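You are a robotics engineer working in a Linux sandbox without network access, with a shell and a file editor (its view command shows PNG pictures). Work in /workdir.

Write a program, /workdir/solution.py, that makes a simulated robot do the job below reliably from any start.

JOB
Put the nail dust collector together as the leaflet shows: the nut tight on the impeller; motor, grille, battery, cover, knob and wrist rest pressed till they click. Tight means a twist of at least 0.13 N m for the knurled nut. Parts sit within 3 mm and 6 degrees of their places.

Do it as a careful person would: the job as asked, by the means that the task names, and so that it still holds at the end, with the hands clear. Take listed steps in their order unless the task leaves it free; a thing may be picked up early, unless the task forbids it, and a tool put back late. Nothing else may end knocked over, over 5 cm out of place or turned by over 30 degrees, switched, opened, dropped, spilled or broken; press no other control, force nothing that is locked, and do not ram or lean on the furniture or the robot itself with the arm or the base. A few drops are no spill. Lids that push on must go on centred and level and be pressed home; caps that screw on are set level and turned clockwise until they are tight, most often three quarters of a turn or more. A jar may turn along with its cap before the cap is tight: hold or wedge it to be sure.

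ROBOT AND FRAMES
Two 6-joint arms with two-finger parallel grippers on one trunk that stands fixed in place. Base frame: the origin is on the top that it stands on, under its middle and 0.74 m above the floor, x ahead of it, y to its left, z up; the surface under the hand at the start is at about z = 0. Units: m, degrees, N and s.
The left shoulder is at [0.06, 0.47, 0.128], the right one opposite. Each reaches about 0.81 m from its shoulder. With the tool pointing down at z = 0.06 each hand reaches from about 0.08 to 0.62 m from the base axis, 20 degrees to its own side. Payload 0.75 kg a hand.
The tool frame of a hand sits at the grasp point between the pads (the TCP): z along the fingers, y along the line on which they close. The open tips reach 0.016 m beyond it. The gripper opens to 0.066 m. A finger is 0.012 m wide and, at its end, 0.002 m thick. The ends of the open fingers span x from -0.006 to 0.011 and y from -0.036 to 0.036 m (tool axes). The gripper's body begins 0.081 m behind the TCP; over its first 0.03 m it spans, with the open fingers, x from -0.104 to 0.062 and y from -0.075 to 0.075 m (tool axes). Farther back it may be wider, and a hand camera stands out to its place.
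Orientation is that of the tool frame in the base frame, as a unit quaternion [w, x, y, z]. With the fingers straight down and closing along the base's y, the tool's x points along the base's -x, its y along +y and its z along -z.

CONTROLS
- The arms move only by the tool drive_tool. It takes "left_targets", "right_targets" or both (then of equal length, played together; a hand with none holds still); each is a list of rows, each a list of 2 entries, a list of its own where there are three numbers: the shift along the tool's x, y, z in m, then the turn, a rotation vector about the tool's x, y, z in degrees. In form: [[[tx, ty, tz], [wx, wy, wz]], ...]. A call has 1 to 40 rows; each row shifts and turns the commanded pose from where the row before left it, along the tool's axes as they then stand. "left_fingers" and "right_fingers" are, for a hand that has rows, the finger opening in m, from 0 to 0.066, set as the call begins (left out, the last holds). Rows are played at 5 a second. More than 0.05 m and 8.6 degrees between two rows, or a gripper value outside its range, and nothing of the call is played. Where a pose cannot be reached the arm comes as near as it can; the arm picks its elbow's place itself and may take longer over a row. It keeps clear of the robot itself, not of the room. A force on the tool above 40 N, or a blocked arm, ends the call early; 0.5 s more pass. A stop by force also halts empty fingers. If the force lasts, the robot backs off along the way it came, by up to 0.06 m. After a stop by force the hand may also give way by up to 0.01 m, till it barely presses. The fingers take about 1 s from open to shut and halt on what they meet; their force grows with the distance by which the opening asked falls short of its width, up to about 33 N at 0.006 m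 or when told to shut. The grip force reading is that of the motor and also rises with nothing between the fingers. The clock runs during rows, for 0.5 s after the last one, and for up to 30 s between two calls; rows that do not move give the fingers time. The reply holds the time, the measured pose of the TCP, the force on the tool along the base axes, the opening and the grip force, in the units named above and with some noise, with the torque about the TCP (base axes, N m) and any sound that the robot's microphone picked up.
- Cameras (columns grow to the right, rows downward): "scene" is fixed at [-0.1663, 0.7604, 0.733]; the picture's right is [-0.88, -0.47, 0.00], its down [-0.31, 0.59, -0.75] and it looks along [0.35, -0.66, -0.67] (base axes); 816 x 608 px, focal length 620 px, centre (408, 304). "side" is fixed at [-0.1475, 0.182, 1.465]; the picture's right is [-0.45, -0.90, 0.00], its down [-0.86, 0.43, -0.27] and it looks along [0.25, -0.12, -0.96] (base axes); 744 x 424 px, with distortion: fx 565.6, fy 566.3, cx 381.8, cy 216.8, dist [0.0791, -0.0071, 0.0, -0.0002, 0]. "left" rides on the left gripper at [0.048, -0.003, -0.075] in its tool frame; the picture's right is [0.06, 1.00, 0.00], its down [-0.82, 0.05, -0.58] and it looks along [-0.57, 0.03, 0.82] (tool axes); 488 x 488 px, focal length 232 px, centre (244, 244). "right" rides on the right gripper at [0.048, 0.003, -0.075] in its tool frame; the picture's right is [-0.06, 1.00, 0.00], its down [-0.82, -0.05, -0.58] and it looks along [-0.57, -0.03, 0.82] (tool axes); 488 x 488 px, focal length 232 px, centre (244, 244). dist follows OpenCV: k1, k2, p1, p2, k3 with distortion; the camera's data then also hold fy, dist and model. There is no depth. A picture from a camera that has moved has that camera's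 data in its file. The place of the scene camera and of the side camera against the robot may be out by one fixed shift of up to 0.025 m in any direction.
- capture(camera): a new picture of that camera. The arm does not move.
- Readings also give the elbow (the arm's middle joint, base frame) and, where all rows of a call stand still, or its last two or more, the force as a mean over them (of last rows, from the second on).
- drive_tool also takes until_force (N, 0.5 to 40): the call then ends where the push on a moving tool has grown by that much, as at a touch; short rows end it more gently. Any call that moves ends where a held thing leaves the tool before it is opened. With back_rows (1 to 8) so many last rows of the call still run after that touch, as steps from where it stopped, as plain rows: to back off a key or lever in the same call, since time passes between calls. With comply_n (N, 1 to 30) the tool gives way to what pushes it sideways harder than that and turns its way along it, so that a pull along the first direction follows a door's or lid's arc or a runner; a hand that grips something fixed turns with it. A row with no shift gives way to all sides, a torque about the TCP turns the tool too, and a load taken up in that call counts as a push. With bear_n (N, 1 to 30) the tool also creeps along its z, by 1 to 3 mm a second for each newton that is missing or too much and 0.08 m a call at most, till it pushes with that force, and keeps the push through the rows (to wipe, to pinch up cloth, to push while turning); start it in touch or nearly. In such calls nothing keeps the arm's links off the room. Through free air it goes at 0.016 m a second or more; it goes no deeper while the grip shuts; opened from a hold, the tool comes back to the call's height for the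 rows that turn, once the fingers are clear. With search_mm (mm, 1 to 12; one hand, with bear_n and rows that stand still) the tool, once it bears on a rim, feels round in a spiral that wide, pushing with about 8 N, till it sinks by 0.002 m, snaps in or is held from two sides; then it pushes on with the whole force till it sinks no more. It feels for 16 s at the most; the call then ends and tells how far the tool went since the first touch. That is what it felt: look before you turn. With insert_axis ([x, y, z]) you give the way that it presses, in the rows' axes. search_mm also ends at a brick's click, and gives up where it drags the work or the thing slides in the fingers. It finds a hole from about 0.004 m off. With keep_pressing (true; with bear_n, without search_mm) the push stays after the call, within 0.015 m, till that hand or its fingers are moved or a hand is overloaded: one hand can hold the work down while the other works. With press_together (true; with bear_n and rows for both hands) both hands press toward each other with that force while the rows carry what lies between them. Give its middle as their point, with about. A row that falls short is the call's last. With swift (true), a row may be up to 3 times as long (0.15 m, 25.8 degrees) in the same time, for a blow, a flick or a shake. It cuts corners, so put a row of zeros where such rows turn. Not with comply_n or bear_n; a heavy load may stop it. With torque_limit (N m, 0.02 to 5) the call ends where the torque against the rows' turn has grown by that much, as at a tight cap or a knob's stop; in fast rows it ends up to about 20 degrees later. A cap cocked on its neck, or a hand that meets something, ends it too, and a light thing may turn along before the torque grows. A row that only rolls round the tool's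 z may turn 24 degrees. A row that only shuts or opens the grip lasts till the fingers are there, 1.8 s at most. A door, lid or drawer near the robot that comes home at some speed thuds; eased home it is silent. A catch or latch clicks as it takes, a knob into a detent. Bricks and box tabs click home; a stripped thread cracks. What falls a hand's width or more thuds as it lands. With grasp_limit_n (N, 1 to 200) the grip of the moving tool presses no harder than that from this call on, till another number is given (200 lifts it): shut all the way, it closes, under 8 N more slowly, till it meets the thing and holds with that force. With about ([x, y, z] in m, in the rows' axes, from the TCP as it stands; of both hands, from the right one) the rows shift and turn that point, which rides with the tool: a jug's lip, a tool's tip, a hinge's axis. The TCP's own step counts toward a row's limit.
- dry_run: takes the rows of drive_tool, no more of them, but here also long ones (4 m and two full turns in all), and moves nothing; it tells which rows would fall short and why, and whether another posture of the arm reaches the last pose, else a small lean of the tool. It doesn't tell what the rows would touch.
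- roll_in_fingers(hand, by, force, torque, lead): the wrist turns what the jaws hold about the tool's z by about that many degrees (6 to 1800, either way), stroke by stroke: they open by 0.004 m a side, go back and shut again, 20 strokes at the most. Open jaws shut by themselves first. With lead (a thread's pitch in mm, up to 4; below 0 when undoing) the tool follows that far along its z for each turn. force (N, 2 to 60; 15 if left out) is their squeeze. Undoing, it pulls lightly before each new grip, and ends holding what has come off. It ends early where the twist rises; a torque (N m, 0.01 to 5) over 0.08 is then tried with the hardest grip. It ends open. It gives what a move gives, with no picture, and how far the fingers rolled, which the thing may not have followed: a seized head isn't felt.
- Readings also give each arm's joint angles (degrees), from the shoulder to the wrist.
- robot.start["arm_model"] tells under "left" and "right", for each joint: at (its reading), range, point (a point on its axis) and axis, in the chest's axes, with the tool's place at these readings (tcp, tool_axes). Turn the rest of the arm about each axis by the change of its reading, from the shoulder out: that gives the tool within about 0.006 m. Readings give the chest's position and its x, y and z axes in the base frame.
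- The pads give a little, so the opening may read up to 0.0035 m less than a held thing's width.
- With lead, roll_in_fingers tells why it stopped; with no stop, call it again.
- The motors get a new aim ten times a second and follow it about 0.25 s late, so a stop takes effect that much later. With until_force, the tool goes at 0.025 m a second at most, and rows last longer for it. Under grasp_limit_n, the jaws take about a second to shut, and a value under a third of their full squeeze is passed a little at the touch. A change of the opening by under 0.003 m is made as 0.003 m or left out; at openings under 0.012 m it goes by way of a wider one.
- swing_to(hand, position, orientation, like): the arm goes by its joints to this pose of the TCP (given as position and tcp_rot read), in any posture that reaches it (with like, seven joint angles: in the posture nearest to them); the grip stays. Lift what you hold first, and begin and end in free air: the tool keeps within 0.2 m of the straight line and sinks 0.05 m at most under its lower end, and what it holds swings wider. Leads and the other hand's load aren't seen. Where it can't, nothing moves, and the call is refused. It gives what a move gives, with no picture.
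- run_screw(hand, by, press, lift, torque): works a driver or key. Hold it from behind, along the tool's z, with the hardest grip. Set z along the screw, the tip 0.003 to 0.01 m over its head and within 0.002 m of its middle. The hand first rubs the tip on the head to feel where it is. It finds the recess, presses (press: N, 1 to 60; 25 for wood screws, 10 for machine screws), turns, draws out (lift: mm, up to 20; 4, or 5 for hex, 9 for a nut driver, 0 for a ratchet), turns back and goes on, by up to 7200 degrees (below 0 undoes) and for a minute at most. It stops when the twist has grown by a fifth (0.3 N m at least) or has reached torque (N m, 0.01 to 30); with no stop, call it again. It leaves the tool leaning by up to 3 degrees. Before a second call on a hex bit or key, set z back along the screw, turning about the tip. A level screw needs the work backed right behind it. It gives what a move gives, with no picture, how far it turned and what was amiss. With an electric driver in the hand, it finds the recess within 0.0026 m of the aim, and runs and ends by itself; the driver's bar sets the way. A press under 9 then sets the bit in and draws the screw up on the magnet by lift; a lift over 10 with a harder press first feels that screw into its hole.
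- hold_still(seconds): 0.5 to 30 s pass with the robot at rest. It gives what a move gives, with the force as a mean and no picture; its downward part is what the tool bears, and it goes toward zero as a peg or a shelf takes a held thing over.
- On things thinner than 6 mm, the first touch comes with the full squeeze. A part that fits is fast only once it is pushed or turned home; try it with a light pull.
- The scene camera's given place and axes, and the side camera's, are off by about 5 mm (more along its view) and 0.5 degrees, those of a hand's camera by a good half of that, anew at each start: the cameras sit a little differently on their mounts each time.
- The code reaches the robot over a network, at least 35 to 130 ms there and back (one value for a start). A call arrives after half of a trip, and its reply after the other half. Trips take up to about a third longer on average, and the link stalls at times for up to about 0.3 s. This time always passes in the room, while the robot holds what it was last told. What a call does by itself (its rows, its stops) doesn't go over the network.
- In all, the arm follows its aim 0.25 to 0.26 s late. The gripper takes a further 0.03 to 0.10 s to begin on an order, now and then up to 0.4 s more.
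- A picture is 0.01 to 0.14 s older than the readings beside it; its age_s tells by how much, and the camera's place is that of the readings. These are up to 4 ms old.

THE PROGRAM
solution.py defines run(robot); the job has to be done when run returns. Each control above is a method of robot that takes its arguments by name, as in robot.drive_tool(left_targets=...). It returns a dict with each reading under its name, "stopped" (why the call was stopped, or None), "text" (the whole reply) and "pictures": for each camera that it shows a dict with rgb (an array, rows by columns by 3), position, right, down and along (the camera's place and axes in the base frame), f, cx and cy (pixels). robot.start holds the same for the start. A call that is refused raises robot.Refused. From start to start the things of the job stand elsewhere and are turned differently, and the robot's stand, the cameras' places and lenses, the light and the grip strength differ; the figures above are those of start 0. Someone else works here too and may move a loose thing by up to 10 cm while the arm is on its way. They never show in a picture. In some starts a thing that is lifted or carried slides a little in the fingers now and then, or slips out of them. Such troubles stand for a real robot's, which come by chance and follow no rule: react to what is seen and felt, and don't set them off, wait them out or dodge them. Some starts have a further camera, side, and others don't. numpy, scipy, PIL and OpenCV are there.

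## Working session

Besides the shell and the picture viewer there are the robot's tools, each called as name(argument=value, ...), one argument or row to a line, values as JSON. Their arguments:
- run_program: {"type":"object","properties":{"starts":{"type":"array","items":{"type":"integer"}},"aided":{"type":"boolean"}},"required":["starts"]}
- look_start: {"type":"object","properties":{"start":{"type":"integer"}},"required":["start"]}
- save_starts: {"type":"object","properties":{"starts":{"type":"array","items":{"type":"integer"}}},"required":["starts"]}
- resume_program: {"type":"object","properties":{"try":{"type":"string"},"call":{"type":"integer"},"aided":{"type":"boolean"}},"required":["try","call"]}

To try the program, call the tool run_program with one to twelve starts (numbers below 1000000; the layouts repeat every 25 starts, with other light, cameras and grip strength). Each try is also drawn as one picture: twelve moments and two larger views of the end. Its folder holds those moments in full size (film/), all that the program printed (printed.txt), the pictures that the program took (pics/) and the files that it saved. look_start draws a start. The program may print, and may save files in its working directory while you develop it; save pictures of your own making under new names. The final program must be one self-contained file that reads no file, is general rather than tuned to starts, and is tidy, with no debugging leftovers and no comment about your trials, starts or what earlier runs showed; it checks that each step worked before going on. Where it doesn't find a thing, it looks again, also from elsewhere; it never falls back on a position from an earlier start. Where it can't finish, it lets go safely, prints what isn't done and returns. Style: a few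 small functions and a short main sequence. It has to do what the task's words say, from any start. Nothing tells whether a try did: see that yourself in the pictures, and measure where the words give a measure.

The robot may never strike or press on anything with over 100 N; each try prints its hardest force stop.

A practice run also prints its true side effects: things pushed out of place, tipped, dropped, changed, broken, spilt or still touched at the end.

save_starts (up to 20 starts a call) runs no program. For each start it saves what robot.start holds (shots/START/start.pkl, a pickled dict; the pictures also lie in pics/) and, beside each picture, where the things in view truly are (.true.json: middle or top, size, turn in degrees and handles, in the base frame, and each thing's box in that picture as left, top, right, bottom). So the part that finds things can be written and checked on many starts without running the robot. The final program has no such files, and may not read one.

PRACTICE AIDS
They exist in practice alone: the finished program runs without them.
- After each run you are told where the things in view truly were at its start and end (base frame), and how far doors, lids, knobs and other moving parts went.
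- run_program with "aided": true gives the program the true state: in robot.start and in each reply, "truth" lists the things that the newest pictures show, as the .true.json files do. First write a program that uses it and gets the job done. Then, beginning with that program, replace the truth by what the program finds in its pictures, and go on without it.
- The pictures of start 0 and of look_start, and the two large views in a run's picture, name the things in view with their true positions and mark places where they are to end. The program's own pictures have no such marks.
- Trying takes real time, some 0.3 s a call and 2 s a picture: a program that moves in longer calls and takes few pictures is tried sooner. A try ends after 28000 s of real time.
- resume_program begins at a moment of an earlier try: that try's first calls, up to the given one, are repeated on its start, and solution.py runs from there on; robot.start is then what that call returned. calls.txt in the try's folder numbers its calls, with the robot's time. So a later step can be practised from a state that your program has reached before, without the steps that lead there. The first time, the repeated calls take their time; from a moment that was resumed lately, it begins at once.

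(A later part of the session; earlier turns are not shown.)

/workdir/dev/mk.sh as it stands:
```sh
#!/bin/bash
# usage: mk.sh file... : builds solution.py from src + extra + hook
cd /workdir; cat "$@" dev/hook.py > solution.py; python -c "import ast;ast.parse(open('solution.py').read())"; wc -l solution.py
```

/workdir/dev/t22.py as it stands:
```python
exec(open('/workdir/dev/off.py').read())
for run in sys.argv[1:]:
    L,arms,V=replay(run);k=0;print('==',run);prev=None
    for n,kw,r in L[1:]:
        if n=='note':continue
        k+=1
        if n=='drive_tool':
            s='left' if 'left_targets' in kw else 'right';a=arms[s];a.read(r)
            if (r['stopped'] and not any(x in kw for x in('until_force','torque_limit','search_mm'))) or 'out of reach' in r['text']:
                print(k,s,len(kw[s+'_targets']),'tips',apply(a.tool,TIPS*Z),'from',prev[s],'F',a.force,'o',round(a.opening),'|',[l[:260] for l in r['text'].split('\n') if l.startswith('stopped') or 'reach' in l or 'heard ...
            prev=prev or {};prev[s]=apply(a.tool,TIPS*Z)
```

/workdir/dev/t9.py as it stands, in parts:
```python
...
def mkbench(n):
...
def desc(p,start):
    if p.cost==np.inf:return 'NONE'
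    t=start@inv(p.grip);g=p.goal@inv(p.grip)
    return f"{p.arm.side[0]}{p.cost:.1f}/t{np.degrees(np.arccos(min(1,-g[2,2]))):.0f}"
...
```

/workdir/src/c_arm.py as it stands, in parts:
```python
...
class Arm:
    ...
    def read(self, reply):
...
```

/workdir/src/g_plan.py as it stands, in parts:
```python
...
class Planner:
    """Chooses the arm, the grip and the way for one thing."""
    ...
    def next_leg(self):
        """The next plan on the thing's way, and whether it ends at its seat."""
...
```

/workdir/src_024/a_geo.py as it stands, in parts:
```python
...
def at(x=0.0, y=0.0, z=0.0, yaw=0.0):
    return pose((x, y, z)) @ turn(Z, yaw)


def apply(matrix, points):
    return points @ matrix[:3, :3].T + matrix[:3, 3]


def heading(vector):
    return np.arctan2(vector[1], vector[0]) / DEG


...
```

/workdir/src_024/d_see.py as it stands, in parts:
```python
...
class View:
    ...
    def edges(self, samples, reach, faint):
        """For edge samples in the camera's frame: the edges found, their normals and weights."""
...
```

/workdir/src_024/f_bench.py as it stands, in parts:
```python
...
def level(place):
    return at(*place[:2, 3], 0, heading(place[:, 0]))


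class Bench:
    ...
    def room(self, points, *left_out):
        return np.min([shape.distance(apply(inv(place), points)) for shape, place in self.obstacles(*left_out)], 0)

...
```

```bash
cd /workdir && ls shots | tr '\n' ' '; export OMP_NUM_THREADS=1 OPENBLAS_NUM_THREADS=1; (timeout 550 python3 dev/t9.py 17 21 22 23 24 0 1 2 3 4 5 6 > dev/pa.txt 2>&1 &); timeout 550 python3 dev/t9.py 7 8 9 10 11 12 13 14 15 16 18 19 20 > dev/pb.txt 2>&1; sleep 20; cat dev/pa.txt dev/pb.txt
```

```text
0 1 10 11 12 13 14 15 16 17 18 19 2 20 21 22 23 24 3 4 5 6 7 8 9 17 mot:r8.2/t37>(240,-275)r4.4/t0 imp:l1.7/t12 nut:r2.3/t0 fil:l2.0/t12 gri:l1.7/t12 bat:r0.6/t0 cov:r8.1/t27>(190,-300)r0.3/t0 kno:r0.0/t0 res:r0.1/t0 18s
21 mot:r11.5/t37>(290,-150)r5.2/t12 imp:l0.1/t0 nut:r3.3/t0>(115,0)l2.8/t0 fil:l0.0/t0 gri:l0.0/t0 bat:r0.9/t0 cov:r0.9/t0 kno:r0.0/t0 res:r2.1/t12 24s
22 mot:r8.0/t35>(90,-225)r4.9/t12 imp:l0.1/t0 nut:r2.8/t0 fil:l0.2/t0 gri:l0.0/t0 bat:r0.7/t0 cov:r0.3/t0 kno:r1.1/t12 res:r2.6/t12 16s
23 mot:l8.4/t35>(240,-125)r5.6/t24 imp:l0.1/t0 nut:l5.8/t24>(-60,100)l3.0/t0 fil:l0.0/t0 gri:l0.0/t0 bat:l0.4/t0 cov:r1.1/t0 kno:r1.2/t12 res:r2.6/t24 26s
24 mot:r9.0/t37>(165,-150)r5.0/t12 imp:l0.1/t0 nut:r2.9/t0 fil:l0.2/t0 gri:l0.0/t0 bat:r0.4/t0 cov:r0.3/t0 kno:r0.0/t0 res:r1.7/t12 20s
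0 mot:r8.1/t37>(190,-275)r4.5/t0 imp:l0.2/t0 nut:r2.3/t0 fil:l0.5/t0 gri:l0.3/t0 bat:r0.5/t0 cov:r0.3/t0 kno:r0.0/t0 res:r0.4/t0 13s
1 mot:r8.3/t35>(190,-250)r4.4/t0 imp:l0.2/t0 nut:l4.3/t12>(415,100)l2.4/t0 fil:l0.3/t0 gri:l0.3/t0 bat:r0.8/t0 cov:r0.5/t0 kno:r2.0/t24 res:r0.2/t0 20s
2 mot:r8.9/t35>(390,-175)r4.7/t0 imp:l0.1/t0 nut:r2.5/t0 fil:l0.0/t0 gri:l0.1/t0 bat:r0.8/t0 cov:r0.5/t0 kno:r0.0/t0 res:r1.3/t12 18s
3 mot:r8.5/t35>(165,-100)l5.2/t12 imp:l0.1/t0 nut:l4.9/t12>(415,275)l2.3/t0 fil:l0.1/t0 gri:l0.0/t0 bat:r3.0/t24 cov:r2.0/t12 kno:r0.5/t0 res:r5.2/t36 38s
4 mot:r8.2/t50>(90,-200)r5.0/t12 imp:l0.1/t0 nut:r2.9/t0 fil:l0.0/t0 gri:l0.1/t0 bat:r1.0/t0 cov:r0.5/t0 kno:r1.4/t12 res:r1.2/t12 14s
5 mot:r8.5/t35>(215,-275)r4.9/t12 imp:l0.1/t0 nut:r2.8/t0 fil:l0.0/t0 gri:l0.1/t0 bat:r4.9/t36 cov:r0.4/t0 kno:r0.3/t0 res:r2.3/t12 13s
6 mot:r8.6/t35>(140,-100)r4.9/t12 imp:l0.1/t0 nut:r2.8/t0 fil:l0.3/t0 gri:l0.1/t0 bat:r0.6/t0 cov:r2.0/t12 kno:r0.0/t0 res:r2.0/t12 20s
7 mot:r9.3/t37>(265,-275)r4.5/t0 imp:l1.7/t12 nut:r2.3/t0 fil:r1.7/t12 gri:l1.8/t12 bat:r0.7/t0 cov:r0.8/t0 kno:r0.0/t0 res:r0.1/t0 15s
8 mot:r9.2/t37>(115,-175)r4.7/t0 imp:l0.1/t0 nut:r2.6/t0 fil:l0.0/t0 gri:l0.1/t0 bat:r0.6/t0 cov:r0.7/t0 kno:r0.0/t0 res:r1.3/t12 17s
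9 mot:r7.7/t37>(290,-250)r5.0/t0 imp:l0.1/t0 nut:r2.9/t0 fil:l0.0/t0 gri:l0.1/t0 bat:r0.8/t0 cov:r1.4/t0 kno:r0.1/t0 res:r2.1/t12 18s
10 mot:r7.6/t37>(65,-150)r4.4/t0 imp:l1.7/t12 nut:r2.3/t0 fil:l2.1/t12 gri:l1.7/t12 bat:r0.2/t0 cov:r0.3/t0 kno:r0.5/t0 res:r0.6/t0 20s
11 mot:r7.5/t50>(290,-400)r4.4/t0 imp:l0.1/t0 nut:r2.4/t0 fil:l0.0/t0 gri:l0.1/t0 bat:r0.8/t0 cov:r8.1/t27>(190,-325)r0.4/t0 kno:r0.2/t0 res:r0.6/t0 19s
12 mot:r8.4/t35>(290,-225)r4.9/t12 imp:l0.1/t0 nut:r2.8/t0 fil:l0.1/t0 gri:l0.1/t0 bat:r0.3/t0 cov:r0.8/t0 kno:r0.0/t0 res:r1.6/t12 17s
13 mot:r7.5/t50>(315,-300)r4.4/t0 imp:l0.1/t0 nut:r2.3/t0 fil:l0.0/t0 gri:l0.1/t0 bat:r1.0/t0 cov:r0.4/t0 kno:r0.0/t0 res:r5.0/t0 18s
14 mot:r11.7/t50>(140,-50)l4.5/t0 imp:l0.1/t0 nut:r2.5/t0>(165,-50)l2.4/t0 fil:l0.0/t0 gri:l0.1/t0 bat:l1.3/t0 cov:r2.9/t12 kno:r0.5/t0 res:r5.4/t36 27s
15 mot:r7.4/t35>(90,-175)r4.5/t0 imp:l1.7/t12 nut:r2.5/t0 fil:l2.0/t12 gri:l1.7/t12 bat:r4.0/t24>(190,-325)r0.2/t0 cov:r0.2/t0 kno:r0.0/t0 res:r0.2/t0 26s
16 mot:l9.7/t37>(140,75)l4.4/t0 imp:l0.1/t0 nut:r2.5/t0>(140,-50)l2.3/t0 fil:l0.3/t0 gri:l0.0/t0 bat:r0.4/t0 cov:r0.8/t0 kno:r0.0/t0 res:r3.2/t24 31s
18 mot:r9.0/t37>(315,-225)r4.4/t0 imp:l0.2/t0 nut:r2.3/t0 fil:l0.3/t0 gri:l0.3/t0 bat:r0.3/t0 cov:r2.3/t24 kno:r0.2/t0 res:r0.2/t0 12s
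19 mot:r7.7/t35>(315,-375)r4.5/t0 imp:l1.7/t12 nut:r3.3/t12>(140,-300)r2.3/t0 fil:l1.8/t12 gri:l1.6/t12 bat:r0.2/t0 cov:r0.2/t0 kno:r0.2/t0 res:r0.2/t0 23s
20 mot:r10.2/t20>(415,-300)r7.6/t37>(415,-300)r4.4/t0 imp:l0.2/t0 nut:r4.3/t24>(140,-300)r2.3/t0 fil:l0.3/t0 gri:l0.3/t0 bat:l6.1/t24>(215,125)r3.8/t24 cov:r0.5/t0 kno:r0.0/t0 res:r0.4/t0 25s
```

```bash
cd /workdir && cat > dev/t85.py <<'EOF'
exec(open('/workdir/dev/t9.py').read().split("if __name__")[0])
rng=np.random.default_rng(int(sys.argv[1]))
O='motor impeller nut filter grille battery cover knob rest'.split()
def plan(b,t):
    s=''
    for k in range(3):
        try:p,fin=Planner(b,t).next_leg()
        except GiveUp:return s+'NONE'
        s+=desc(p,t.place)
        if fin:break
        s+='>';t.place=level(p.goal) if p.goal[2,2]>.5 else p.goal
    return s
if sys.argv[1]=='0':
    b=mkbench(10)
    for n in O[:-1]:b.fitted[n]=b.things[n].seat
    t=b.things['rest'];t.place=at(509,-152,0,-91);print(plan(b,t))
for i in range(int(sys.argv[2])):
    n=rng.integers(25);b=mkbench(n);k=rng.integers(9);t=b.things[O[k]]
    for m in O[:k]:b.fitted[m]=b.things[m].seat
    while True:
        P=at(*(b.housing.place[:2,3]+rng.uniform(-200,200,2)),0,rng.uniform(0,360))@t.lies[0].poses[0]
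        g=b.room(apply(P,t.shape.edges[:,:3]),t.name).min()
        if g>0 and b.room(P[None,:3,3]+5*Z,t.name).min()>5:break
    t.place=P;t0=time.time();s=plan(b,t)
    print(n,t.name,(P[:2,3]-b.housing.place[:2,3]).round(),round(heading(P[:,0])),'gap %.0f'%g,s,'%.0fs'%(time.time()-t0),flush=True)
EOF
export OMP_NUM_THREADS=1 OPENBLAS_NUM_THREADS=1; (timeout 500 python3 dev/t85.py 0 60 > dev/pa.txt 2>&1 &); timeout 500 python3 dev/t85.py 1 60 > dev/pb.txt 2>&1; sleep 5; head -1 dev/pa.txt; cat dev/pa.txt dev/pb.txt | wc -l;  cat dev/pa.txt dev/pb.txt | grep NONE; cat dev/pa.txt dev/pb.txt | awk '{print $NF}' | tr -d s | sort -n | tail -5 | tr '\n' ' '
```

```text
r4.4/t12>r0.1/t0
121
11 rest [114. -34.] -96 gap 3 NONE 2s
11 motor [ -67. -114.] 62 gap 1 NONE 1s
15 cover [135. 111.] -40 gap 11 NONE 2s
20 nut [136.   4.] -176 gap 13 NONE 3s
0 motor [125.  -2.] -134 gap 18 NONE 1s
11 12 12 14 24 
```

```bash
cd /workdir && dev/mk.sh src/[a-i]*.py && rm -rf src_026 && cp -r src src_026 && df -h /workdir | tail -1
```

```text
1576 solution.py
/dev/vda        252G  8.9G   73G  11% /
```

run_program(
  starts=[21,22,23,24,17,7,8,6],
  aided=true,
)

```text
start 21: the program ran to its end; ended at 1040 s after 469 calls; force stops 0; side effects: none; picture: runs/026_start21/film.png
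truly, at the start (base frame, m): fan impeller middle [0.378, 0.271, 0.006], turned -147.0 degrees; pleated filter middle [0.024, 0.162, 0.013], turned -50.0 degrees; fan motor middle [0.261, -0.11, 0.015], turned 177.0 degrees; knurled nut middle [0.078, -0.304, 0.005], turned 93.0 degrees; intake grille middle [0.292, 0.463, 0.009], turned -122.0 degrees; battery pack middle [0.171, -0.117, 0.021], turned -104.0 degrees; battery cover middle [0.219, -0.225, 0.008], turned 52.0 degrees; fan knob middle [0.091, -0.07, 0.008], turned -56.0 degrees; wrist rest middle [0.384, -0.222, 0.013], turned -93.0 degrees; dust collector housing middle [0.26, 0.05, 0.041], turned -90.0 degrees; dust collector leaflet middle [0.602, 0.011, 0.133], turned -88.0 degrees
truly, at the end (base frame, m): fan impeller middle [0.24, 0.081, 0.03], turned -177.0 degrees; pleated filter middle [0.239, 0.081, 0.061], turned -90.0 degrees; fan motor middle [0.24, 0.081, 0.026], turned 0.0 degrees; knurled nut middle [0.24, 0.081, 0.041], turned -71.0 degrees; intake grille middle [0.24, 0.081, 0.072], turned 180.0 degrees; battery pack middle [0.258, -0.02, 0.061], turned -90.0 degrees; battery cover middle [0.258, -0.02, 0.078], turned -90.0 degrees; fan knob middle [0.191, -0.019, 0.078], turned -88.0 degrees; wrist rest middle [0.331, 0.051, 0.083], turned -90.0 degrees

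motor r 12.2 via 140; 
motor r 5.1  175; tap [-0.1 0.2 -4.8]; in [0.2 1.1 0.5]; p 18;  snap; 
impeller l 0.4  229; Trouble with the impeller: it has been moved.

impeller l 0.4  241; tap [-0.5 1. -7.5]; in [-0.3 0.3 -1. ]; seen [-0. -0.1 -1.3] 1 0.7;  ; 
nut r 3.3 via 303; 
nut l 2.7  346; gauge [0.4 -0.7 -1.4]; tap [-0.1 0.4 -4.1]; 2; 0; -0; -1; -1; -1; -1; -1; -1; -1; -1; -0; 0; 0; 0; 0; 0; 0; 0; 0; -0; -0; -0; -0; -0 STALL; tighten [0.16 0.16 0.17 0.25 0.23] 0.1 22.4;  ; 
filter l 0.2  671; tap [-0.4 1.1 -5.2]; in [0.6 0.9 -1.5]; seen [-0.2 0.7 0.2] 2 0.69;  ; 
grille l 0.0  728; tap [-0.7 0.6 -3.8]; in [-0.5 0.1 1.2]; p 18; p 27; snap ; 
battery r 0.9  788; tap [-0.4 -0.4 -6.9]; in [0.2 0.3 5.7]; p 18;  snap; 
cover r 0.9  844; tap [-0.8 -0.3 -4.6]; in [-0.1 0.9 1.2]; p 18;  snap; 
knob r 0.0  889; tap [0.3 2.5 -0.7]; tap [0.1 -0.2 -5.5]; in [0.1 0.1 1.2]; p 18;  snap; 
rest r 2.1  959; tap [-0.2 -0.1 -3.4]; in [0.8 -0.7 0.2]; p 18; p 27;  snap; 
calls 469 time 1040 cpu 108 MB 364

start 22: the program ran to its end; ended at 1001 s after 446 calls; force stops 0; side effects: none; picture: runs/026_start22/film.png
truly, at the start (base frame, m): fan impeller middle [0.475, 0.231, 0.006], turned -108.0 degrees; pleated filter middle [0.193, 0.212, 0.013], turned 69.0 degrees; fan motor middle [0.096, -0.216, 0.015], turned 48.0 degrees; knurled nut middle [0.394, -0.19, 0.005], turned 148.0 degrees; intake grille middle [0.263, 0.453, 0.009], turned -24.0 degrees; battery pack middle [0.503, -0.186, 0.021], turned -118.0 degrees; battery cover middle [0.242, -0.206, 0.008], turned -65.0 degrees; fan knob middle [0.326, -0.148, 0.008], turned -38.0 degrees; wrist rest middle [0.298, -0.37, 0.013], turned 110.0 degrees; dust collector housing middle [0.31, 0.0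, 0.041], turned -90.0 degrees; dust collector leaflet middle [0.661, 0.033, 0.133], turned -89.0 degrees
truly, at the end (base frame, m): fan impeller middle [0.287, 0.028, 0.03], turned 150.0 degrees; pleated filter middle [0.287, 0.027, 0.061], turned 91.0 degrees; fan motor middle [0.287, 0.028, 0.026], turned 90.0 degrees; intake grille middle [0.287, 0.028, 0.072], turned -89.0 degrees; battery pack middle [0.308, -0.073, 0.061], turned -88.0 degrees; battery cover middle [0.308, -0.073, 0.078], turned -89.0 degrees; fan knob middle [0.241, -0.075, 0.078], turned -51.0 degrees; wrist rest middle [0.379, 0.0, 0.083], turned -89.0 degrees

motor r 8.0 via 145; 
motor r 4.9  180; tap [-0.4 0.1 -4.7]; in [-0.2 0.3 0.5]; p 18;  snap; 
impeller l 0.2  264; tap [-0.3 1. -5.9]; in [-0.5 0.6 -0.9]; seen [0.1 0.2 -1.8] 1 0.79;  ; 
nut r 2.8  311; Trouble with the nut: it has been moved.

nut r 3.0  324; gauge [0.4 0.5 -1.1]; tap [-0. -0.3 -4. ]; 5; -1; -1; -2; -2; -1; -1; -1; -1; -0; -0; 2; -0; -1; -1; -1; -1; -0; 0; -0; -0; -0; 1; -2; -2 STALL; tighten [-0.03 0.18 0.18 0.19 0.2  0.3 ] 0.1 22.7; p 18; p 27; p 35;  popsnap; 
filter l 0.0  669; tap [-0.6 0.5 -6.3]; in [-0.4 -0.3 -0.7]; seen [0.1 -0.6 -1.1] 1 0.77;  ; 
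grille l 0.0  714; tap [-0.9 0.5 -4. ]; in [-0.6 -0.1 0.8]; p 18; p 27; snap ; 
battery r 0.8  782; tap [-1.3 -0.2 -6.1]; in [-0.9 0.5 5.3]; p 18;  snap; 
cover r 0.3  851; tap [0.4 0.2 -5.7]; in [0.5 0.5 0.6]; p 18;  snap; 
knob r 1.1  892; tap [0.5 0. -4.4]; in [1.1 0.6 0.3]; p 18;  snap; 
rest r 3.9  948; tap [0.3 0. -4.8]; in [0.8 0.8 1.1]; p 18; p 27;  snap; 
calls 446 time 1001 cpu 96 MB 366

start 23: the program ran to its end; ended at 1125 s after 509 calls; force stops 0; side effects: none; picture: runs/026_start23/film.png
truly, at the start (base frame, m): fan impeller middle [0.357, 0.303, 0.006], turned -93.0 degrees; pleated filter middle [0.008, 0.193, 0.013], turned -56.0 degrees; fan motor middle [0.271, -0.156, 0.015], turned 102.0 degrees; knurled nut middle [-0.082, 0.042, 0.005], turned -68.0 degrees; intake grille middle [0.283, 0.492, 0.009], turned -108.0 degrees; battery pack middle [0.373, 0.187, 0.021], turned 22.0 degrees; battery cover middle [0.121, -0.211, 0.008], turned 66.0 degrees; fan knob middle [0.272, -0.038, 0.008], turned 144.0 degrees; wrist rest middle [0.384, -0.058, 0.013], turned -115.0 degrees; dust collector housing middle [0.21, 0.1, 0.041], turned -90.0 degrees; dust collector leaflet middle [0.563, 0.132, 0.133], turned -89.0 degrees
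truly, at the end (base frame, m): fan impeller middle [0.19, 0.131, 0.03], turned -136.0 degrees; pleated filter middle [0.19, 0.131, 0.061], turned -90.0 degrees; fan motor middle [0.19, 0.131, 0.026], turned 180.0 degrees; knurled nut middle [0.19, 0.131, 0.041], turned 54.0 degrees; intake grille middle [0.19, 0.131, 0.072], turned 180.0 degrees; battery pack middle [0.208, 0.03, 0.061], turned 90.0 degrees; battery cover middle [0.208, 0.03, 0.078], turned -90.0 degrees; fan knob middle [0.141, 0.03, 0.078], turned 158.0 degrees; wrist rest middle [0.281, 0.1, 0.083], turned -90.0 degrees

motor l 8.3 via 145; 
motor r 5.6  196; tap [-0.4 -0.9 -1.4]; in [-0.1 0.2 4.4]; SHOVE [0.6 0.8 1.7] True; p 18;  snap; 
impeller l 0.4  277; tap [-0.4 0.7 -7.1]; in [-0.1 -0. -0.7]; seen [0.1 -0.6 -1.7] 1 0.76;  ; 
nut l 5.9 via 347; 
nut l 3.0  376; gauge [0.3 -1.1 -2. ]; tap [-0.1 0.6 -3.8]; 2; -1; -2; -2; -1; -1; -1; -1; -0; -0; 0; 0; 0; 0; 0; 0; -0; -0; -0; -0; -0; -0; -0; -0; -0 STALL; tighten [0.16 0.18 0.15 0.16 0.2 0.22 0.2 0.18] 0.12 22.7;  ; 
filter l 0.2  709; tap [-0.3 -1. -8.3]; in [-0. -0.3 4. ]; SHOVE [-0.1 -0.6 -1.5] True; seen [0.2 0.7 -0.1] 2 0.74;  ; 
grille l 0.0  767; tap [-0.5 0.4 -3.8]; in [-0.2 -0.1 1.1]; p 18; p 27; snap ; 
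battery l 0.4  827; tap [-0.8 0.6 -6.6]; in [-0.1 0.3 4.8]; p 18; snap ; 
cover r 1.1  883; tap [-0.1 -0.8 -7.3]; in [0.2 0.6 0.8]; p 18;  snap; 
knob l 0.9  962; tap [-0.8 1. -2.4]; in [0.2 -0.6 0.8]; p 18; snap ; 
rest r 2.6  1009; Trouble with the rest: it has been moved.

rest l 3.8  1028; tap [-0.8 -0.4 -1.4]; tap [0.7 -0.9 -1.5]; tap [0.  1. -7.5]; in [-0.3 1.1 0.1]; p 18; p 27; snap ; 
calls 509 time 1125 cpu 106 MB 365

start 24: the program ran to its end; ended at 1248 s after 553 calls; force stops 0; side effects: none; picture: runs/026_start24/film.png
truly, at the start (base frame, m): fan impeller middle [0.448, 0.179, 0.006], turned -87.0 degrees; pleated filter middle [0.237, 0.237, 0.013], turned -94.0 degrees; fan motor middle [0.469, -0.14, 0.015], turned 126.0 degrees; knurled nut middle [0.296, -0.187, 0.005], turned -150.0 degrees; intake grille middle [0.328, 0.401, 0.009], turned -77.0 degrees; battery pack middle [0.378, -0.182, 0.021], turned 89.0 degrees; battery cover middle [0.031, -0.249, 0.008], turned 155.0 degrees; fan knob middle [0.244, -0.199, 0.008], turned -82.0 degrees; wrist rest middle [0.388, -0.29, 0.013], turned 5.0 degrees; dust collector housing middle [0.31, 0.0, 0.041], turned -90.0 degrees; dust collector leaflet middle [0.646, -0.031, 0.133], turned -88.0 degrees
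truly, at the end (base frame, m): fan impeller middle [0.288, 0.03, 0.03], turned -118.0 degrees; pleated filter middle [0.289, 0.03, 0.061], turned -89.0 degrees; fan motor middle [0.289, 0.03, 0.026], turned 91.0 degrees; knurled nut middle [0.289, 0.03, 0.041], turned -119.0 degrees; intake grille middle [0.289, 0.03, 0.072], turned -89.0 degrees; battery pack middle [0.308, -0.071, 0.061], turned 91.0 degrees; battery cover middle [0.308, -0.071, 0.078], turned 90.0 degrees; fan knob middle [0.241, -0.072, 0.078], turned -80.0 degrees; wrist rest middle [0.38, 0.0, 0.083], turned 90.0 degrees

motor r 8.9 via 141; 
motor r 4.9  184; tap [0.2 0.1 -5.2]; in [0.4 0.5 0.8]; p 18;  snap; 
impeller l 0.1  234; tap [-0.2 1.1 -7.6]; in [0.  0.4 -1.2]; seen [0.2 -0. -1.6] 0 0.7;  ; 
nut r 3.1  285; gauge [0.5 0.9 -2. ]; tap [0.6 1.2 0.2]; tap [-0.8 -1.3 -2. ]; 5; -2; -5; -5; -3; -2; -2; -1; -1; 0; -1; 1; -0; -0 POP; p 18; p 27; -5; -2; -2; 1; Trouble with the nut: the fingers find no hold on it.
seen [0.2 -0.3 0.1] 0 0.7; -2; -3; -3; -3; -2; -2; -1; -1 POP; p 18; -1 STALL POP; p 18; p 27; p 35; tighten [0.16 0.18 0.23 0.22 0.24] 0.09 22.6; seen [0. -0.2 0.4] 1 0.61; p 18; poke [-2.7 2.3 7.8]; popsnappopsnap popsnap; 
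filter l 0.0  823; tap [-0.5 0.5 -6.2]; in [-0.1 -0.2 -1. ]; seen [0.3 0.9 -0.8] 1 0.79;  ; 
grille l 0.1  870; Trouble with the grille: it slipped out of the fingers.

SEARCH; 
grille l 0.0  959; tap [-0.1 0.7 -4.8]; in [0.2 0.2 -0.1]; p 18; p 27; thudsnap ; 
battery r 0.4  1023; tap [-1. -0.1 -5.9]; in [-0.3 0.2 5.3]; p 18;  snap; 
cover r 0.3  1086; tap [-0.4 -0.4 -10.8]; in [-0.1 0.2 1.1]; p 18; p 27;  snap; 
knob r 0.0  1146; tap [0. -0.1 -7.2]; in [0.3 0. 2.2]; p 18;  snap; 
rest r 1.7  1191; tap [-0.5 -0.2 -6.2]; in [0. 0.5 0.9]; p 18; p 27;  snap; 
calls 553 time 1248 cpu 117 MB 363

start 17: the program ran to its end; ended at 1029 s after 464 calls; force stops 0; side effects: none; picture: runs/026_start17/film.png
truly, at the start (base frame, m): fan impeller middle [0.418, 0.146, 0.006], turned 8.0 degrees; pleated filter middle [0.196, 0.122, 0.013], turned 111.0 degrees; fan motor middle [0.476, -0.102, 0.015], turned 160.0 degrees; knurled nut middle [0.215, -0.447, 0.005], turned -9.0 degrees; intake grille middle [0.253, 0.295, 0.009], turned 4.0 degrees; battery pack middle [0.56, -0.35, 0.021], turned 1.0 degrees; battery cover middle [0.161, -0.347, 0.008], turned 65.0 degrees; fan knob middle [0.262, -0.465, 0.008], turned 34.0 degrees; wrist rest middle [0.346, -0.31, 0.013], turned -149.0 degrees; dust collector housing middle [0.31, -0.1, 0.041], turned -90.0 degrees; dust collector leaflet middle [0.647, -0.047, 0.133], turned -91.0 degrees
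truly, at the end (base frame, m): fan impeller middle [0.29, -0.069, 0.03], turned -10.0 degrees; pleated filter middle [0.29, -0.07, 0.061], turned 90.0 degrees; fan motor middle [0.29, -0.07, 0.026], turned -1.0 degrees; knurled nut middle [0.29, -0.07, 0.041], turned 31.0 degrees; intake grille middle [0.29, -0.07, 0.072], turned 0.0 degrees; battery pack middle [0.308, -0.171, 0.061], turned -90.0 degrees; battery cover middle [0.308, -0.171, 0.078], turned 90.0 degrees; fan knob middle [0.241, -0.171, 0.078], turned 94.0 degrees; wrist rest middle [0.381, -0.1, 0.083], turned -90.0 degrees; dust collector housing middle [0.31, -0.1, 0.041], turned -90.0 degrees

motor r 8.2 via 139; 
motor r 4.4  177; tap [-0.7 -0.3 -5.1]; in [-0.7 -0.2 -0.1]; p 18;  snap; 
impeller l 1.8  222; tap [0.  1.2 -5.8]; in [-0.3 0.9 0.1]; seen [0.  0.7 -1.6] 0 0.73;  ; 
nut r 2.2  282; gauge [0.6 0.9 -2.1]; tap [-0.3 -0.7 -3.1]; 4; -1; -1; -2; -2; -2; -2; -2; -1; -1; -0; -0; -0; 0; 0; 0; 0; 0; 0; 0; -0; -0; -1; -1; -1 STALL; tighten [0.18 0.16 0.23 0.22 0.3 ] 0.1 22.7;  ; 
filter l 1.6  621; tap [0.3 1.3 -2.9]; in [0.1 0.7 -0.2]; seen [0.3 0.3 -0.8] 2 0.71;  ; 
grille l 1.7  676; tap [-1.2 0.8 -4.6]; in [-1.1 0.4 0.3]; p 18; p 27; snap ; 
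battery r 0.6  732; tap [-1.1 -0.4 -5.8]; in [-0.2 -0.2 3.9]; p 18;  snap; 
cover r 7.1 via 799; 
cover r 0.2  835; tap [-0.4 -0.5 -6.8]; in [0.1 0.4 0.8]; p 18;  snap; 
knob r 0.0  876; tap [-0.3 -2.1 -1.6]; tap [-0.1 0.1 -4.6]; in [0.3 0.2 2.5]; p 18;  snap; 
rest r 0.1  968; tap [-0.3 -0.4 -5.2]; in [0.6 -0.1 0.7]; p 18; p 27;  snap; 
calls 464 time 1029 cpu 98 MB 361

start 7: the program ran to its end; ended at 1015 s after 468 calls; force stops 1, the hardest at 42 N; side effects: none; picture: runs/026_start7/film.png
truly, at the start (base frame, m): fan impeller middle [0.446, 0.09, 0.006], turned -85.0 degrees; pleated filter middle [0.14, 0.102, 0.013], turned 96.0 degrees; fan motor middle [0.467, -0.178, 0.015], turned -38.0 degrees; knurled nut middle [0.442, -0.439, 0.005], turned 48.0 degrees; intake grille middle [0.302, 0.328, 0.009], turned 73.0 degrees; battery pack middle [0.308, -0.515, 0.021], turned 174.0 degrees; battery cover middle [0.061, -0.258, 0.008], turned 87.0 degrees; fan knob middle [0.137, -0.324, 0.008], turned 179.0 degrees; wrist rest middle [0.31, -0.337, 0.013], turned 17.0 degrees; dust collector housing middle [0.31, -0.1, 0.041], turned -90.0 degrees; dust collector leaflet middle [0.627, -0.163, 0.133], turned -93.0 degrees
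truly, at the end (base frame, m): fan impeller middle [0.289, -0.07, 0.03], turned -101.0 degrees; pleated filter middle [0.29, -0.071, 0.061], turned 90.0 degrees; fan motor middle [0.289, -0.07, 0.026], turned -1.0 degrees; knurled nut middle [0.289, -0.07, 0.041], turned 80.0 degrees; intake grille middle [0.289, -0.07, 0.072], turned 0.0 degrees; battery pack middle [0.308, -0.171, 0.061], turned -90.0 degrees; battery cover middle [0.308, -0.171, 0.078], turned -90.0 degrees; fan knob middle [0.241, -0.172, 0.078], turned 164.0 degrees; wrist rest middle [0.38, -0.1, 0.083], turned 90.0 degrees; dust collector housing middle [0.309, -0.1, 0.041], turned -90.0 degrees

motor r 8.4 via 140; 
motor r 4.4  179; tap [-0.  0.3 -6.2]; in [0.1 0.6 -0.6]; p 18;  snap; 
impeller l 1.8  246; tap [-0.  1. -4.1]; in [0.9 0.1 10.6]; seen [0.4 0.1 -1.7] 0 0.7;  ; 
nut r 2.3  300; gauge [0.4 0.5 -1.3]; tap [0. -0.4 -3.9]; 3; -0; -2; -2; -2; -2; -2; -1; -1; -1; -0; -0; -0; 0; 0; 0; 0; 0; 0; -0; -1; -1; -0; -1; -1 STALL; tighten [0.1 0.04 0.13 0.01 0.1 0.22 0.14 0.2 0.18 0.24 0.22] 0.08 22.4;  ; 
filter r 1.3  619; tap [-0.8 -0.5 -6.2]; in [-0.4 0.2 0.3]; seen [0.4 0.2 -1.3] 0 0.77;  ; 
grille l 1.7  668; tap [-0.4 1. -4. ]; in [-0.1 0.5 0.6]; p 18; p 27; snap ; 
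battery r 0.8  723; tap [-0.3 -0.3 -5.5]; in [0.6 0. 3.6]; p 18; p 27; p 35; UNCLICKED [-0.7 0.1 1.1] True; seen [-0.5 0.  1.5] 3 0.91; poke [-2.9 -2.1 8. ];  snap; 
cover r 0.7  821; Trouble with the cover: it has been moved.

cover r 0.5  842; tap [-0.7 -0.5 -6.6]; in [0. 0.3 1. ]; p 18;  snap; 
knob r 0.0  906; tap [-0.1 -0.2 -4.7]; in [0.1 0.4 1.3]; p 18;  snap; 
rest r 0.1  954; tap [0. -0. -0.6]; tap [-1.1 1.6 -2.5]; in [-0.8 2.6 0.9]; p 18; p 27;  snap; 
calls 468 time 1015 cpu 94 MB 362

start 8: the program ran to its end; ended at 993 s after 451 calls; force stops 0; side effects: none; picture: runs/026_start8/film.png
truly, at the start (base frame, m): fan impeller middle [0.402, 0.208, 0.006], turned -158.0 degrees; pleated filter middle [0.216, 0.31, 0.013], turned 16.0 degrees; fan motor middle [0.095, -0.093, 0.015], turned 6.0 degrees; knurled nut middle [0.026, -0.121, 0.005], turned 49.0 degrees; intake grille middle [0.427, 0.428, 0.009], turned 19.0 degrees; battery pack middle [0.244, -0.435, 0.021], turned 41.0 degrees; battery cover middle [0.298, -0.212, 0.008], turned -118.0 degrees; fan knob middle [0.159, -0.258, 0.008], turned -8.0 degrees; wrist rest middle [0.431, -0.117, 0.013], turned -102.0 degrees; dust collector housing middle [0.26, 0.0, 0.041], turned -90.0 degrees; dust collector leaflet middle [0.6, -0.012, 0.133], turned -88.0 degrees
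truly, at the end (base frame, m): fan impeller middle [0.238, 0.029, 0.03], turned 172.0 degrees; pleated filter middle [0.237, 0.028, 0.061], turned -89.0 degrees; fan motor middle [0.238, 0.028, 0.026], turned -178.0 degrees; knurled nut middle [0.238, 0.028, 0.041], turned 53.0 degrees; intake grille middle [0.238, 0.028, 0.072], turned 1.0 degrees; battery pack middle [0.258, -0.072, 0.061], turned 91.0 degrees; battery cover middle [0.258, -0.072, 0.078], turned -89.0 degrees; fan knob middle [0.191, -0.073, 0.078], turned -7.0 degrees; wrist rest middle [0.329, 0.0, 0.083], turned -89.0 degrees

motor r 9.0 via 141; 
motor r 4.7  180; tap [-0.1 0.4 -6.1]; in [0.2 0.9 -0.8]; p 18; p 27;  snap; 
impeller l 0.2  252; tap [-0.3 1.1 -7.1]; in [0.1 -0.1 -1. ]; seen [-0.2 0. -1.5] 0 0.76;  ; 
nut r 2.5  308; gauge [0.5 1.2 -2.4]; tap [-0.1 -0.5 -3.9]; 5; -1; -2; -3; -2; -2; -2; -2; -1; 1; -1; -1; -0; -0; -0; -0; -0; -0; -1; 1; 1; -1; -1; -1; -0 STALL; tighten [0.18 0.22 0.2 0.21] 0.08 22.9;  ; 
filter l 0.3  650; tap [-0.3 0.4 -7.2]; in [0.1 -0.5 -1.1]; seen [-0.1 -0.8 -1. ] 1 0.74;  ; 
grille l 0.1  717; tap [0. -0.1 -5. ]; in [0. -0.1 -0.2]; p 18; p 27; snap ; 
battery r 0.6  772; tap [-0.7 -0.5 -6.7]; in [0.1 -0.1 4.3]; p 18;  snap; 
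cover r 0.8  831; tap [-0. -0.2 -6.8]; in [0.2 0.5 1.1]; p 18;  snap; 
knob r 0.0  893; tap [-0.1 -0.1 -6. ]; in [0. 0.4 1.1]; p 18;  snap; 
rest r 0.7  943; tap [-0.6 -1.5 -5.8]; in [0.1 -0.8 1.7]; p 18; p 27;  snap; 
calls 451 time 992 cpu 94 MB 363

start 6: the program ran to its end; ended at 1306 s after 582 calls; force stops 0; side effects: none; picture: runs/026_start6/film.png
truly, at the start (base frame, m): fan impeller middle [0.421, 0.205, 0.006], turned -107.0 degrees; pleated filter middle [0.191, 0.205, 0.013], turned -92.0 degrees; fan motor middle [0.153, -0.117, 0.015], turned -127.0 degrees; knurled nut middle [0.272, -0.385, 0.005], turned 41.0 degrees; intake grille middle [0.284, 0.394, 0.009], turned 85.0 degrees; battery pack middle [0.319, -0.205, 0.021], turned 65.0 degrees; battery cover middle [0.475, -0.049, 0.008], turned 105.0 degrees; fan knob middle [0.068, -0.218, 0.008], turned 142.0 degrees; wrist rest middle [0.443, -0.352, 0.013], turned -109.0 degrees; dust collector housing middle [0.31, 0.0, 0.041], turned -90.0 degrees; dust collector leaflet middle [0.653, 0.043, 0.133], turned -93.0 degrees
truly, at the end (base frame, m): fan impeller middle [0.289, 0.028, 0.03], turned -137.0 degrees; pleated filter middle [0.288, 0.029, 0.061], turned -89.0 degrees; fan motor middle [0.288, 0.028, 0.026], turned -90.0 degrees; knurled nut middle [0.288, 0.028, 0.041], turned 59.0 degrees; intake grille middle [0.288, 0.028, 0.072], turned 1.0 degrees; battery pack middle [0.308, -0.072, 0.061], turned 91.0 degrees; battery cover middle [0.308, -0.072, 0.078], turned 91.0 degrees; fan knob middle [0.241, -0.073, 0.078], turned 125.0 degrees; wrist rest middle [0.38, 0.0, 0.083], turned 91.0 degrees

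motor r 8.5 via 140; Trouble with the motor: it has been moved.

motor r 8.5 via 198; 
motor l 4.9  246; tap [-0.3 0.2 -5.3]; in [-0.1 -0.4 0.5]; p 18; snap ; 
impeller l 0.2  300; tap [-0.4 0.1 -5.7]; in [-0.1 -0.2 -1.3]; seen [0.1 -0.4 -1.5] 0 0.69;  ; 
nut r 3.0  353; gauge [0.6 0.9 -1.9]; tap [-0.2 -0.4 -3.9]; 6; -2; -0; 1; -0; -1; -3; -1; -2; -1; -1; -2; -1; 1; 1; 1; -1; -2; 0; -1; -1; -0; 0; 0; -0 STALL; tighten [0.13 0.14 0.14 0.16 0.18 0.19 0.24 0.22] 0.11 22.4;  ; 
filter l 0.0  704; tap [-0.4 0.5 -6.1]; in [0.2 0.1 -0.8]; seen [0.3 0.9 -0.6] 1 0.73;  ; 
grille l 0.1  783; tap [1.1 0.6 0.2]; in [1.9 -0.2 1.9]; p 18; p 27; p 35; UNCLICKED [0.4 2.6 3.5] False; Trouble with the grille: it does not go in.

SEARCH; 
grille l 0.1  929; tap [-0.3 -0.1 -2.6]; in [0. -0.4 2.3]; SHOVE [-0. -1.1 2.5] False; tap [0.6 3. -2.4]; in [0.6 2.9 2.6]; SHOVE [0. 2.1 1.1] True; p 18; p 27; snap ; 
battery r 0.7  1023; tap [-1.2 -0.4 -3.5]; in [-0.4 -0.2 5.8]; p 18;  snap; 
cover r 2.0  1097; tap [-0.5 -0.4 -5.4]; in [-0.3 0.2 1.2]; p 18;  snap; 
knob r 0.0  1144; tap [-0.5 -0.1 -3.5]; in [-0.1 0.3 1.1]; p 18;  snap; 
rest r 3.7  1214; tap [-0.3 0. -7.1]; in [0.5 0.9 1. ]; p 18; p 27;  snap; 
calls 582 time 1306 cpu 162 MB 365
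```

```bash
cd /workdir && cat runs/026_start24/marks.txt | tr '\n' ' '; echo; cat dev/t47.py; python3 dev/t47.py 026_start24 | cut -c1-200 | head -70
```

```text
48 motor 67 motor 78 over motor 92 impeller 104 over impeller 119 nut 133 over nut 318 filter 332 over filter 347 grille 365 grille 403 over grille 424 battery 439 over battery 460 cover 472 over cover 493 knob 505 over knob 520 rest 532 over rest 
exec(open('/workdir/dev/off.py').read())
run=sys.argv[1]
L,arms,V=replay(run)
M=[l.split(None,1) for l in open(f'/workdir/runs/{run}/marks.txt').read().strip().split('\n')]
lo=[int(a) for a,b in M if b=='over nut'][0];hi=[int(a) for a,b in M if b=='filter'][0]
k=0;p0=None;started=False;line=''
for n,kw,r in L[1:]:
    if n=='note':
        if kw['tag']=='tap' and kw['name']=='nut':started=True;p0=None
        continue
    k+=1
    if n!='drive_tool':continue
    s='left' if 'left_targets' in kw else 'right';a=arms[s]
    if started and p0 is None:
        p0=apply(a.tool,TIPS*Z+X);R=at(yaw=a.bearing(p0))[:3,:3];print('start',p0.round(1),'r',norm(p0[:2]-a.pivots[0,:2]).round())
    a.read(r)
    if started and lo<=k<=hi:
        p=R.T@(apply(a.tool,TIPS*Z+X)-p0);rows=len(kw[s+'_targets']);f=kw.get(s+'_fingers')
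        kind='S' if 'torque_limit' in kw else 'O' if f and f>.03 else 'C' if f else 'c' if f==0 else 'P' if rows==11 else 't' if rows==1 else '?'
        h=(r.get('heard') or '').upper()
        if kind in 'tc' and not h:continue
        if kind=='O':print(line);line='%d '%k
        line+=f"{kind}({p[0]:4.1f} {p[1]:4.1f} {p[2]+p0[2]:4.1f}){h} "
print(line)
start [292.   33.1  46.1] r 554.0
start [291.1  31.   45.7] r 552.0
?( 0.0  0.8 48.8) ?( 1.6  0.9 52.9) ?( 0.2  0.2 52.0) ?(-2.1 -0.6 51.2) ?(-0.9 -0.7 53.3) ?( 1.2  0.2 54.3) ?(-1.6  0.1 49.5) ?(-0.3  0.3 52.3) ?(-1.1  0.5 52.5) ?( 0.8 -0.2 52.3) ?( 0.0  0.2 51.9) ?(
204 O(-0.9 -1.0 38.0) S(-0.1 -0.4 36.5) 
207 O(-0.7 -1.5 33.7) S(-1.3  0.8 33.0) 
210 O(-2.3 -0.3 34.2) S(-2.5  1.0 33.4) 
213 O(-1.4  0.1 35.0) S(-2.2  0.7 35.5) 
216 O(-1.2  0.1 37.3) S(-1.1 -0.2 36.3) 
219 O(-1.1 -1.6 36.7) S(-2.0  1.1 36.4) 
222 O(-1.6  0.4 38.0) S(-2.2  0.5 36.9) 
225 O( 0.2 -1.1 37.8) S(-1.7  0.2 36.9) 
228 O(-0.5 -0.3 38.4) S(-1.5 -0.2 38.4) 
231 O(-1.6 -1.2 37.7) S(-2.2  0.6 37.4) 
234 O(-0.2 -0.4 39.6) S(-0.9 -0.3 38.7) 
237 O( 0.1 -1.2 39.8) S(-1.3 -0.1 37.7) 
240 O(-1.4 -1.3 37.9) c(-1.5  0.9 37.1)POP S(-0.6  0.5 37.9) P(-0.9  0.7 37.6) P(-1.7  0.4 35.5)SNAP 
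246 O(-0.8 -0.6 33.5) S(-2.7  1.2 33.5) 
249 O(-1.9 -0.5 36.8) S(-1.8  0.2 36.4) 
252 O(-1.0 -0.2 36.4) S(-1.8  0.6 36.4) 
255 O(-1.8 -0.5 38.2) S(-2.4  1.2 38.8) 
258 O(-0.5 -1.0 43.1) ?(-0.4 -3.0 119.8) ?(-444.1 -232.6 274.9) 
262 O(-3.4 -0.4 106.8) 
264 O(-3.7 -0.5 106.9) ?(-2.9  0.9 59.0) ?(-3.2 -0.8 57.9) ?(-0.7  2.8 37.0) S( 0.4  1.7 35.5) 
269 O(-0.5  2.9 34.6) S(-0.3  1.6 34.5) 
272 O(-1.0  3.1 34.6) S( 0.0  1.6 34.3) 
275 O(-0.3  3.6 34.6) S( 0.4  1.9 34.5) 
278 O(-0.4  3.0 35.4) S( 1.0  1.8 35.4) 
281 O(-0.5  2.6 35.6) S( 0.6  2.1 35.7) 
284 O(-0.3  3.5 36.4) S( 0.5  2.1 36.4) 
287 O(-0.5  2.4 35.8) S( 2.8  2.3 36.6)POP P( 4.1  2.8 35.5)SNAP 
292 O( 0.4  4.8 36.2) S( 3.9  2.9 37.2)POP P( 9.0  4.0 37.3) P( 9.3  4.0 37.0) P( 9.5  4.1 36.8) 
299 O( 0.5  3.1 39.1) 
307 O(-0.6  3.4 39.3) ?( 0.3  4.9 124.9) 
309 O(-4.0  1.2 108.2) C(-4.3  1.1 108.2) ?(-1.9  1.6 79.8) ?(-2.1 -1.5 76.5) ?(-4.0 -1.3 76.4) ?(-1.8  2.6 46.2) ?(-1.5  2.7 46.3) P(-1.1  3.7 45.6)SNAP P(-0.5  4.5 123.1) 
```

```bash
cd /workdir && cat runs/026_start7/marks.txt | tr '\n' ' ' | grep -o "[0-9]* battery.*"; cat runs/026_start6/marks.txt | tr '\n' ' ' | grep -o "[0-9]* grille.*"; python3 dev/t22.py 026_start7 | cut -c1-250
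```

```text
310 battery 323 over battery 357 cover 362 cover 377 over cover 399 knob 413 over knob 429 rest 440 over rest 
305 grille 316 over grille 337 grille 384 over grille 424 battery 440 over battery 466 cover 481 over cover 496 knob 512 over knob 534 rest 551 over rest 
== 026_start7
336 right 11 tips [ 305.38 -171.89   69.88] from [ 305.38 -171.89   69.88] F [0.5, 1.3, 2.6] o 37 | ['stopped in row 7 (right hand): the force on the tool passed its limit at 42 N (the readings are from after the stop); the commanded pose is now the 
```

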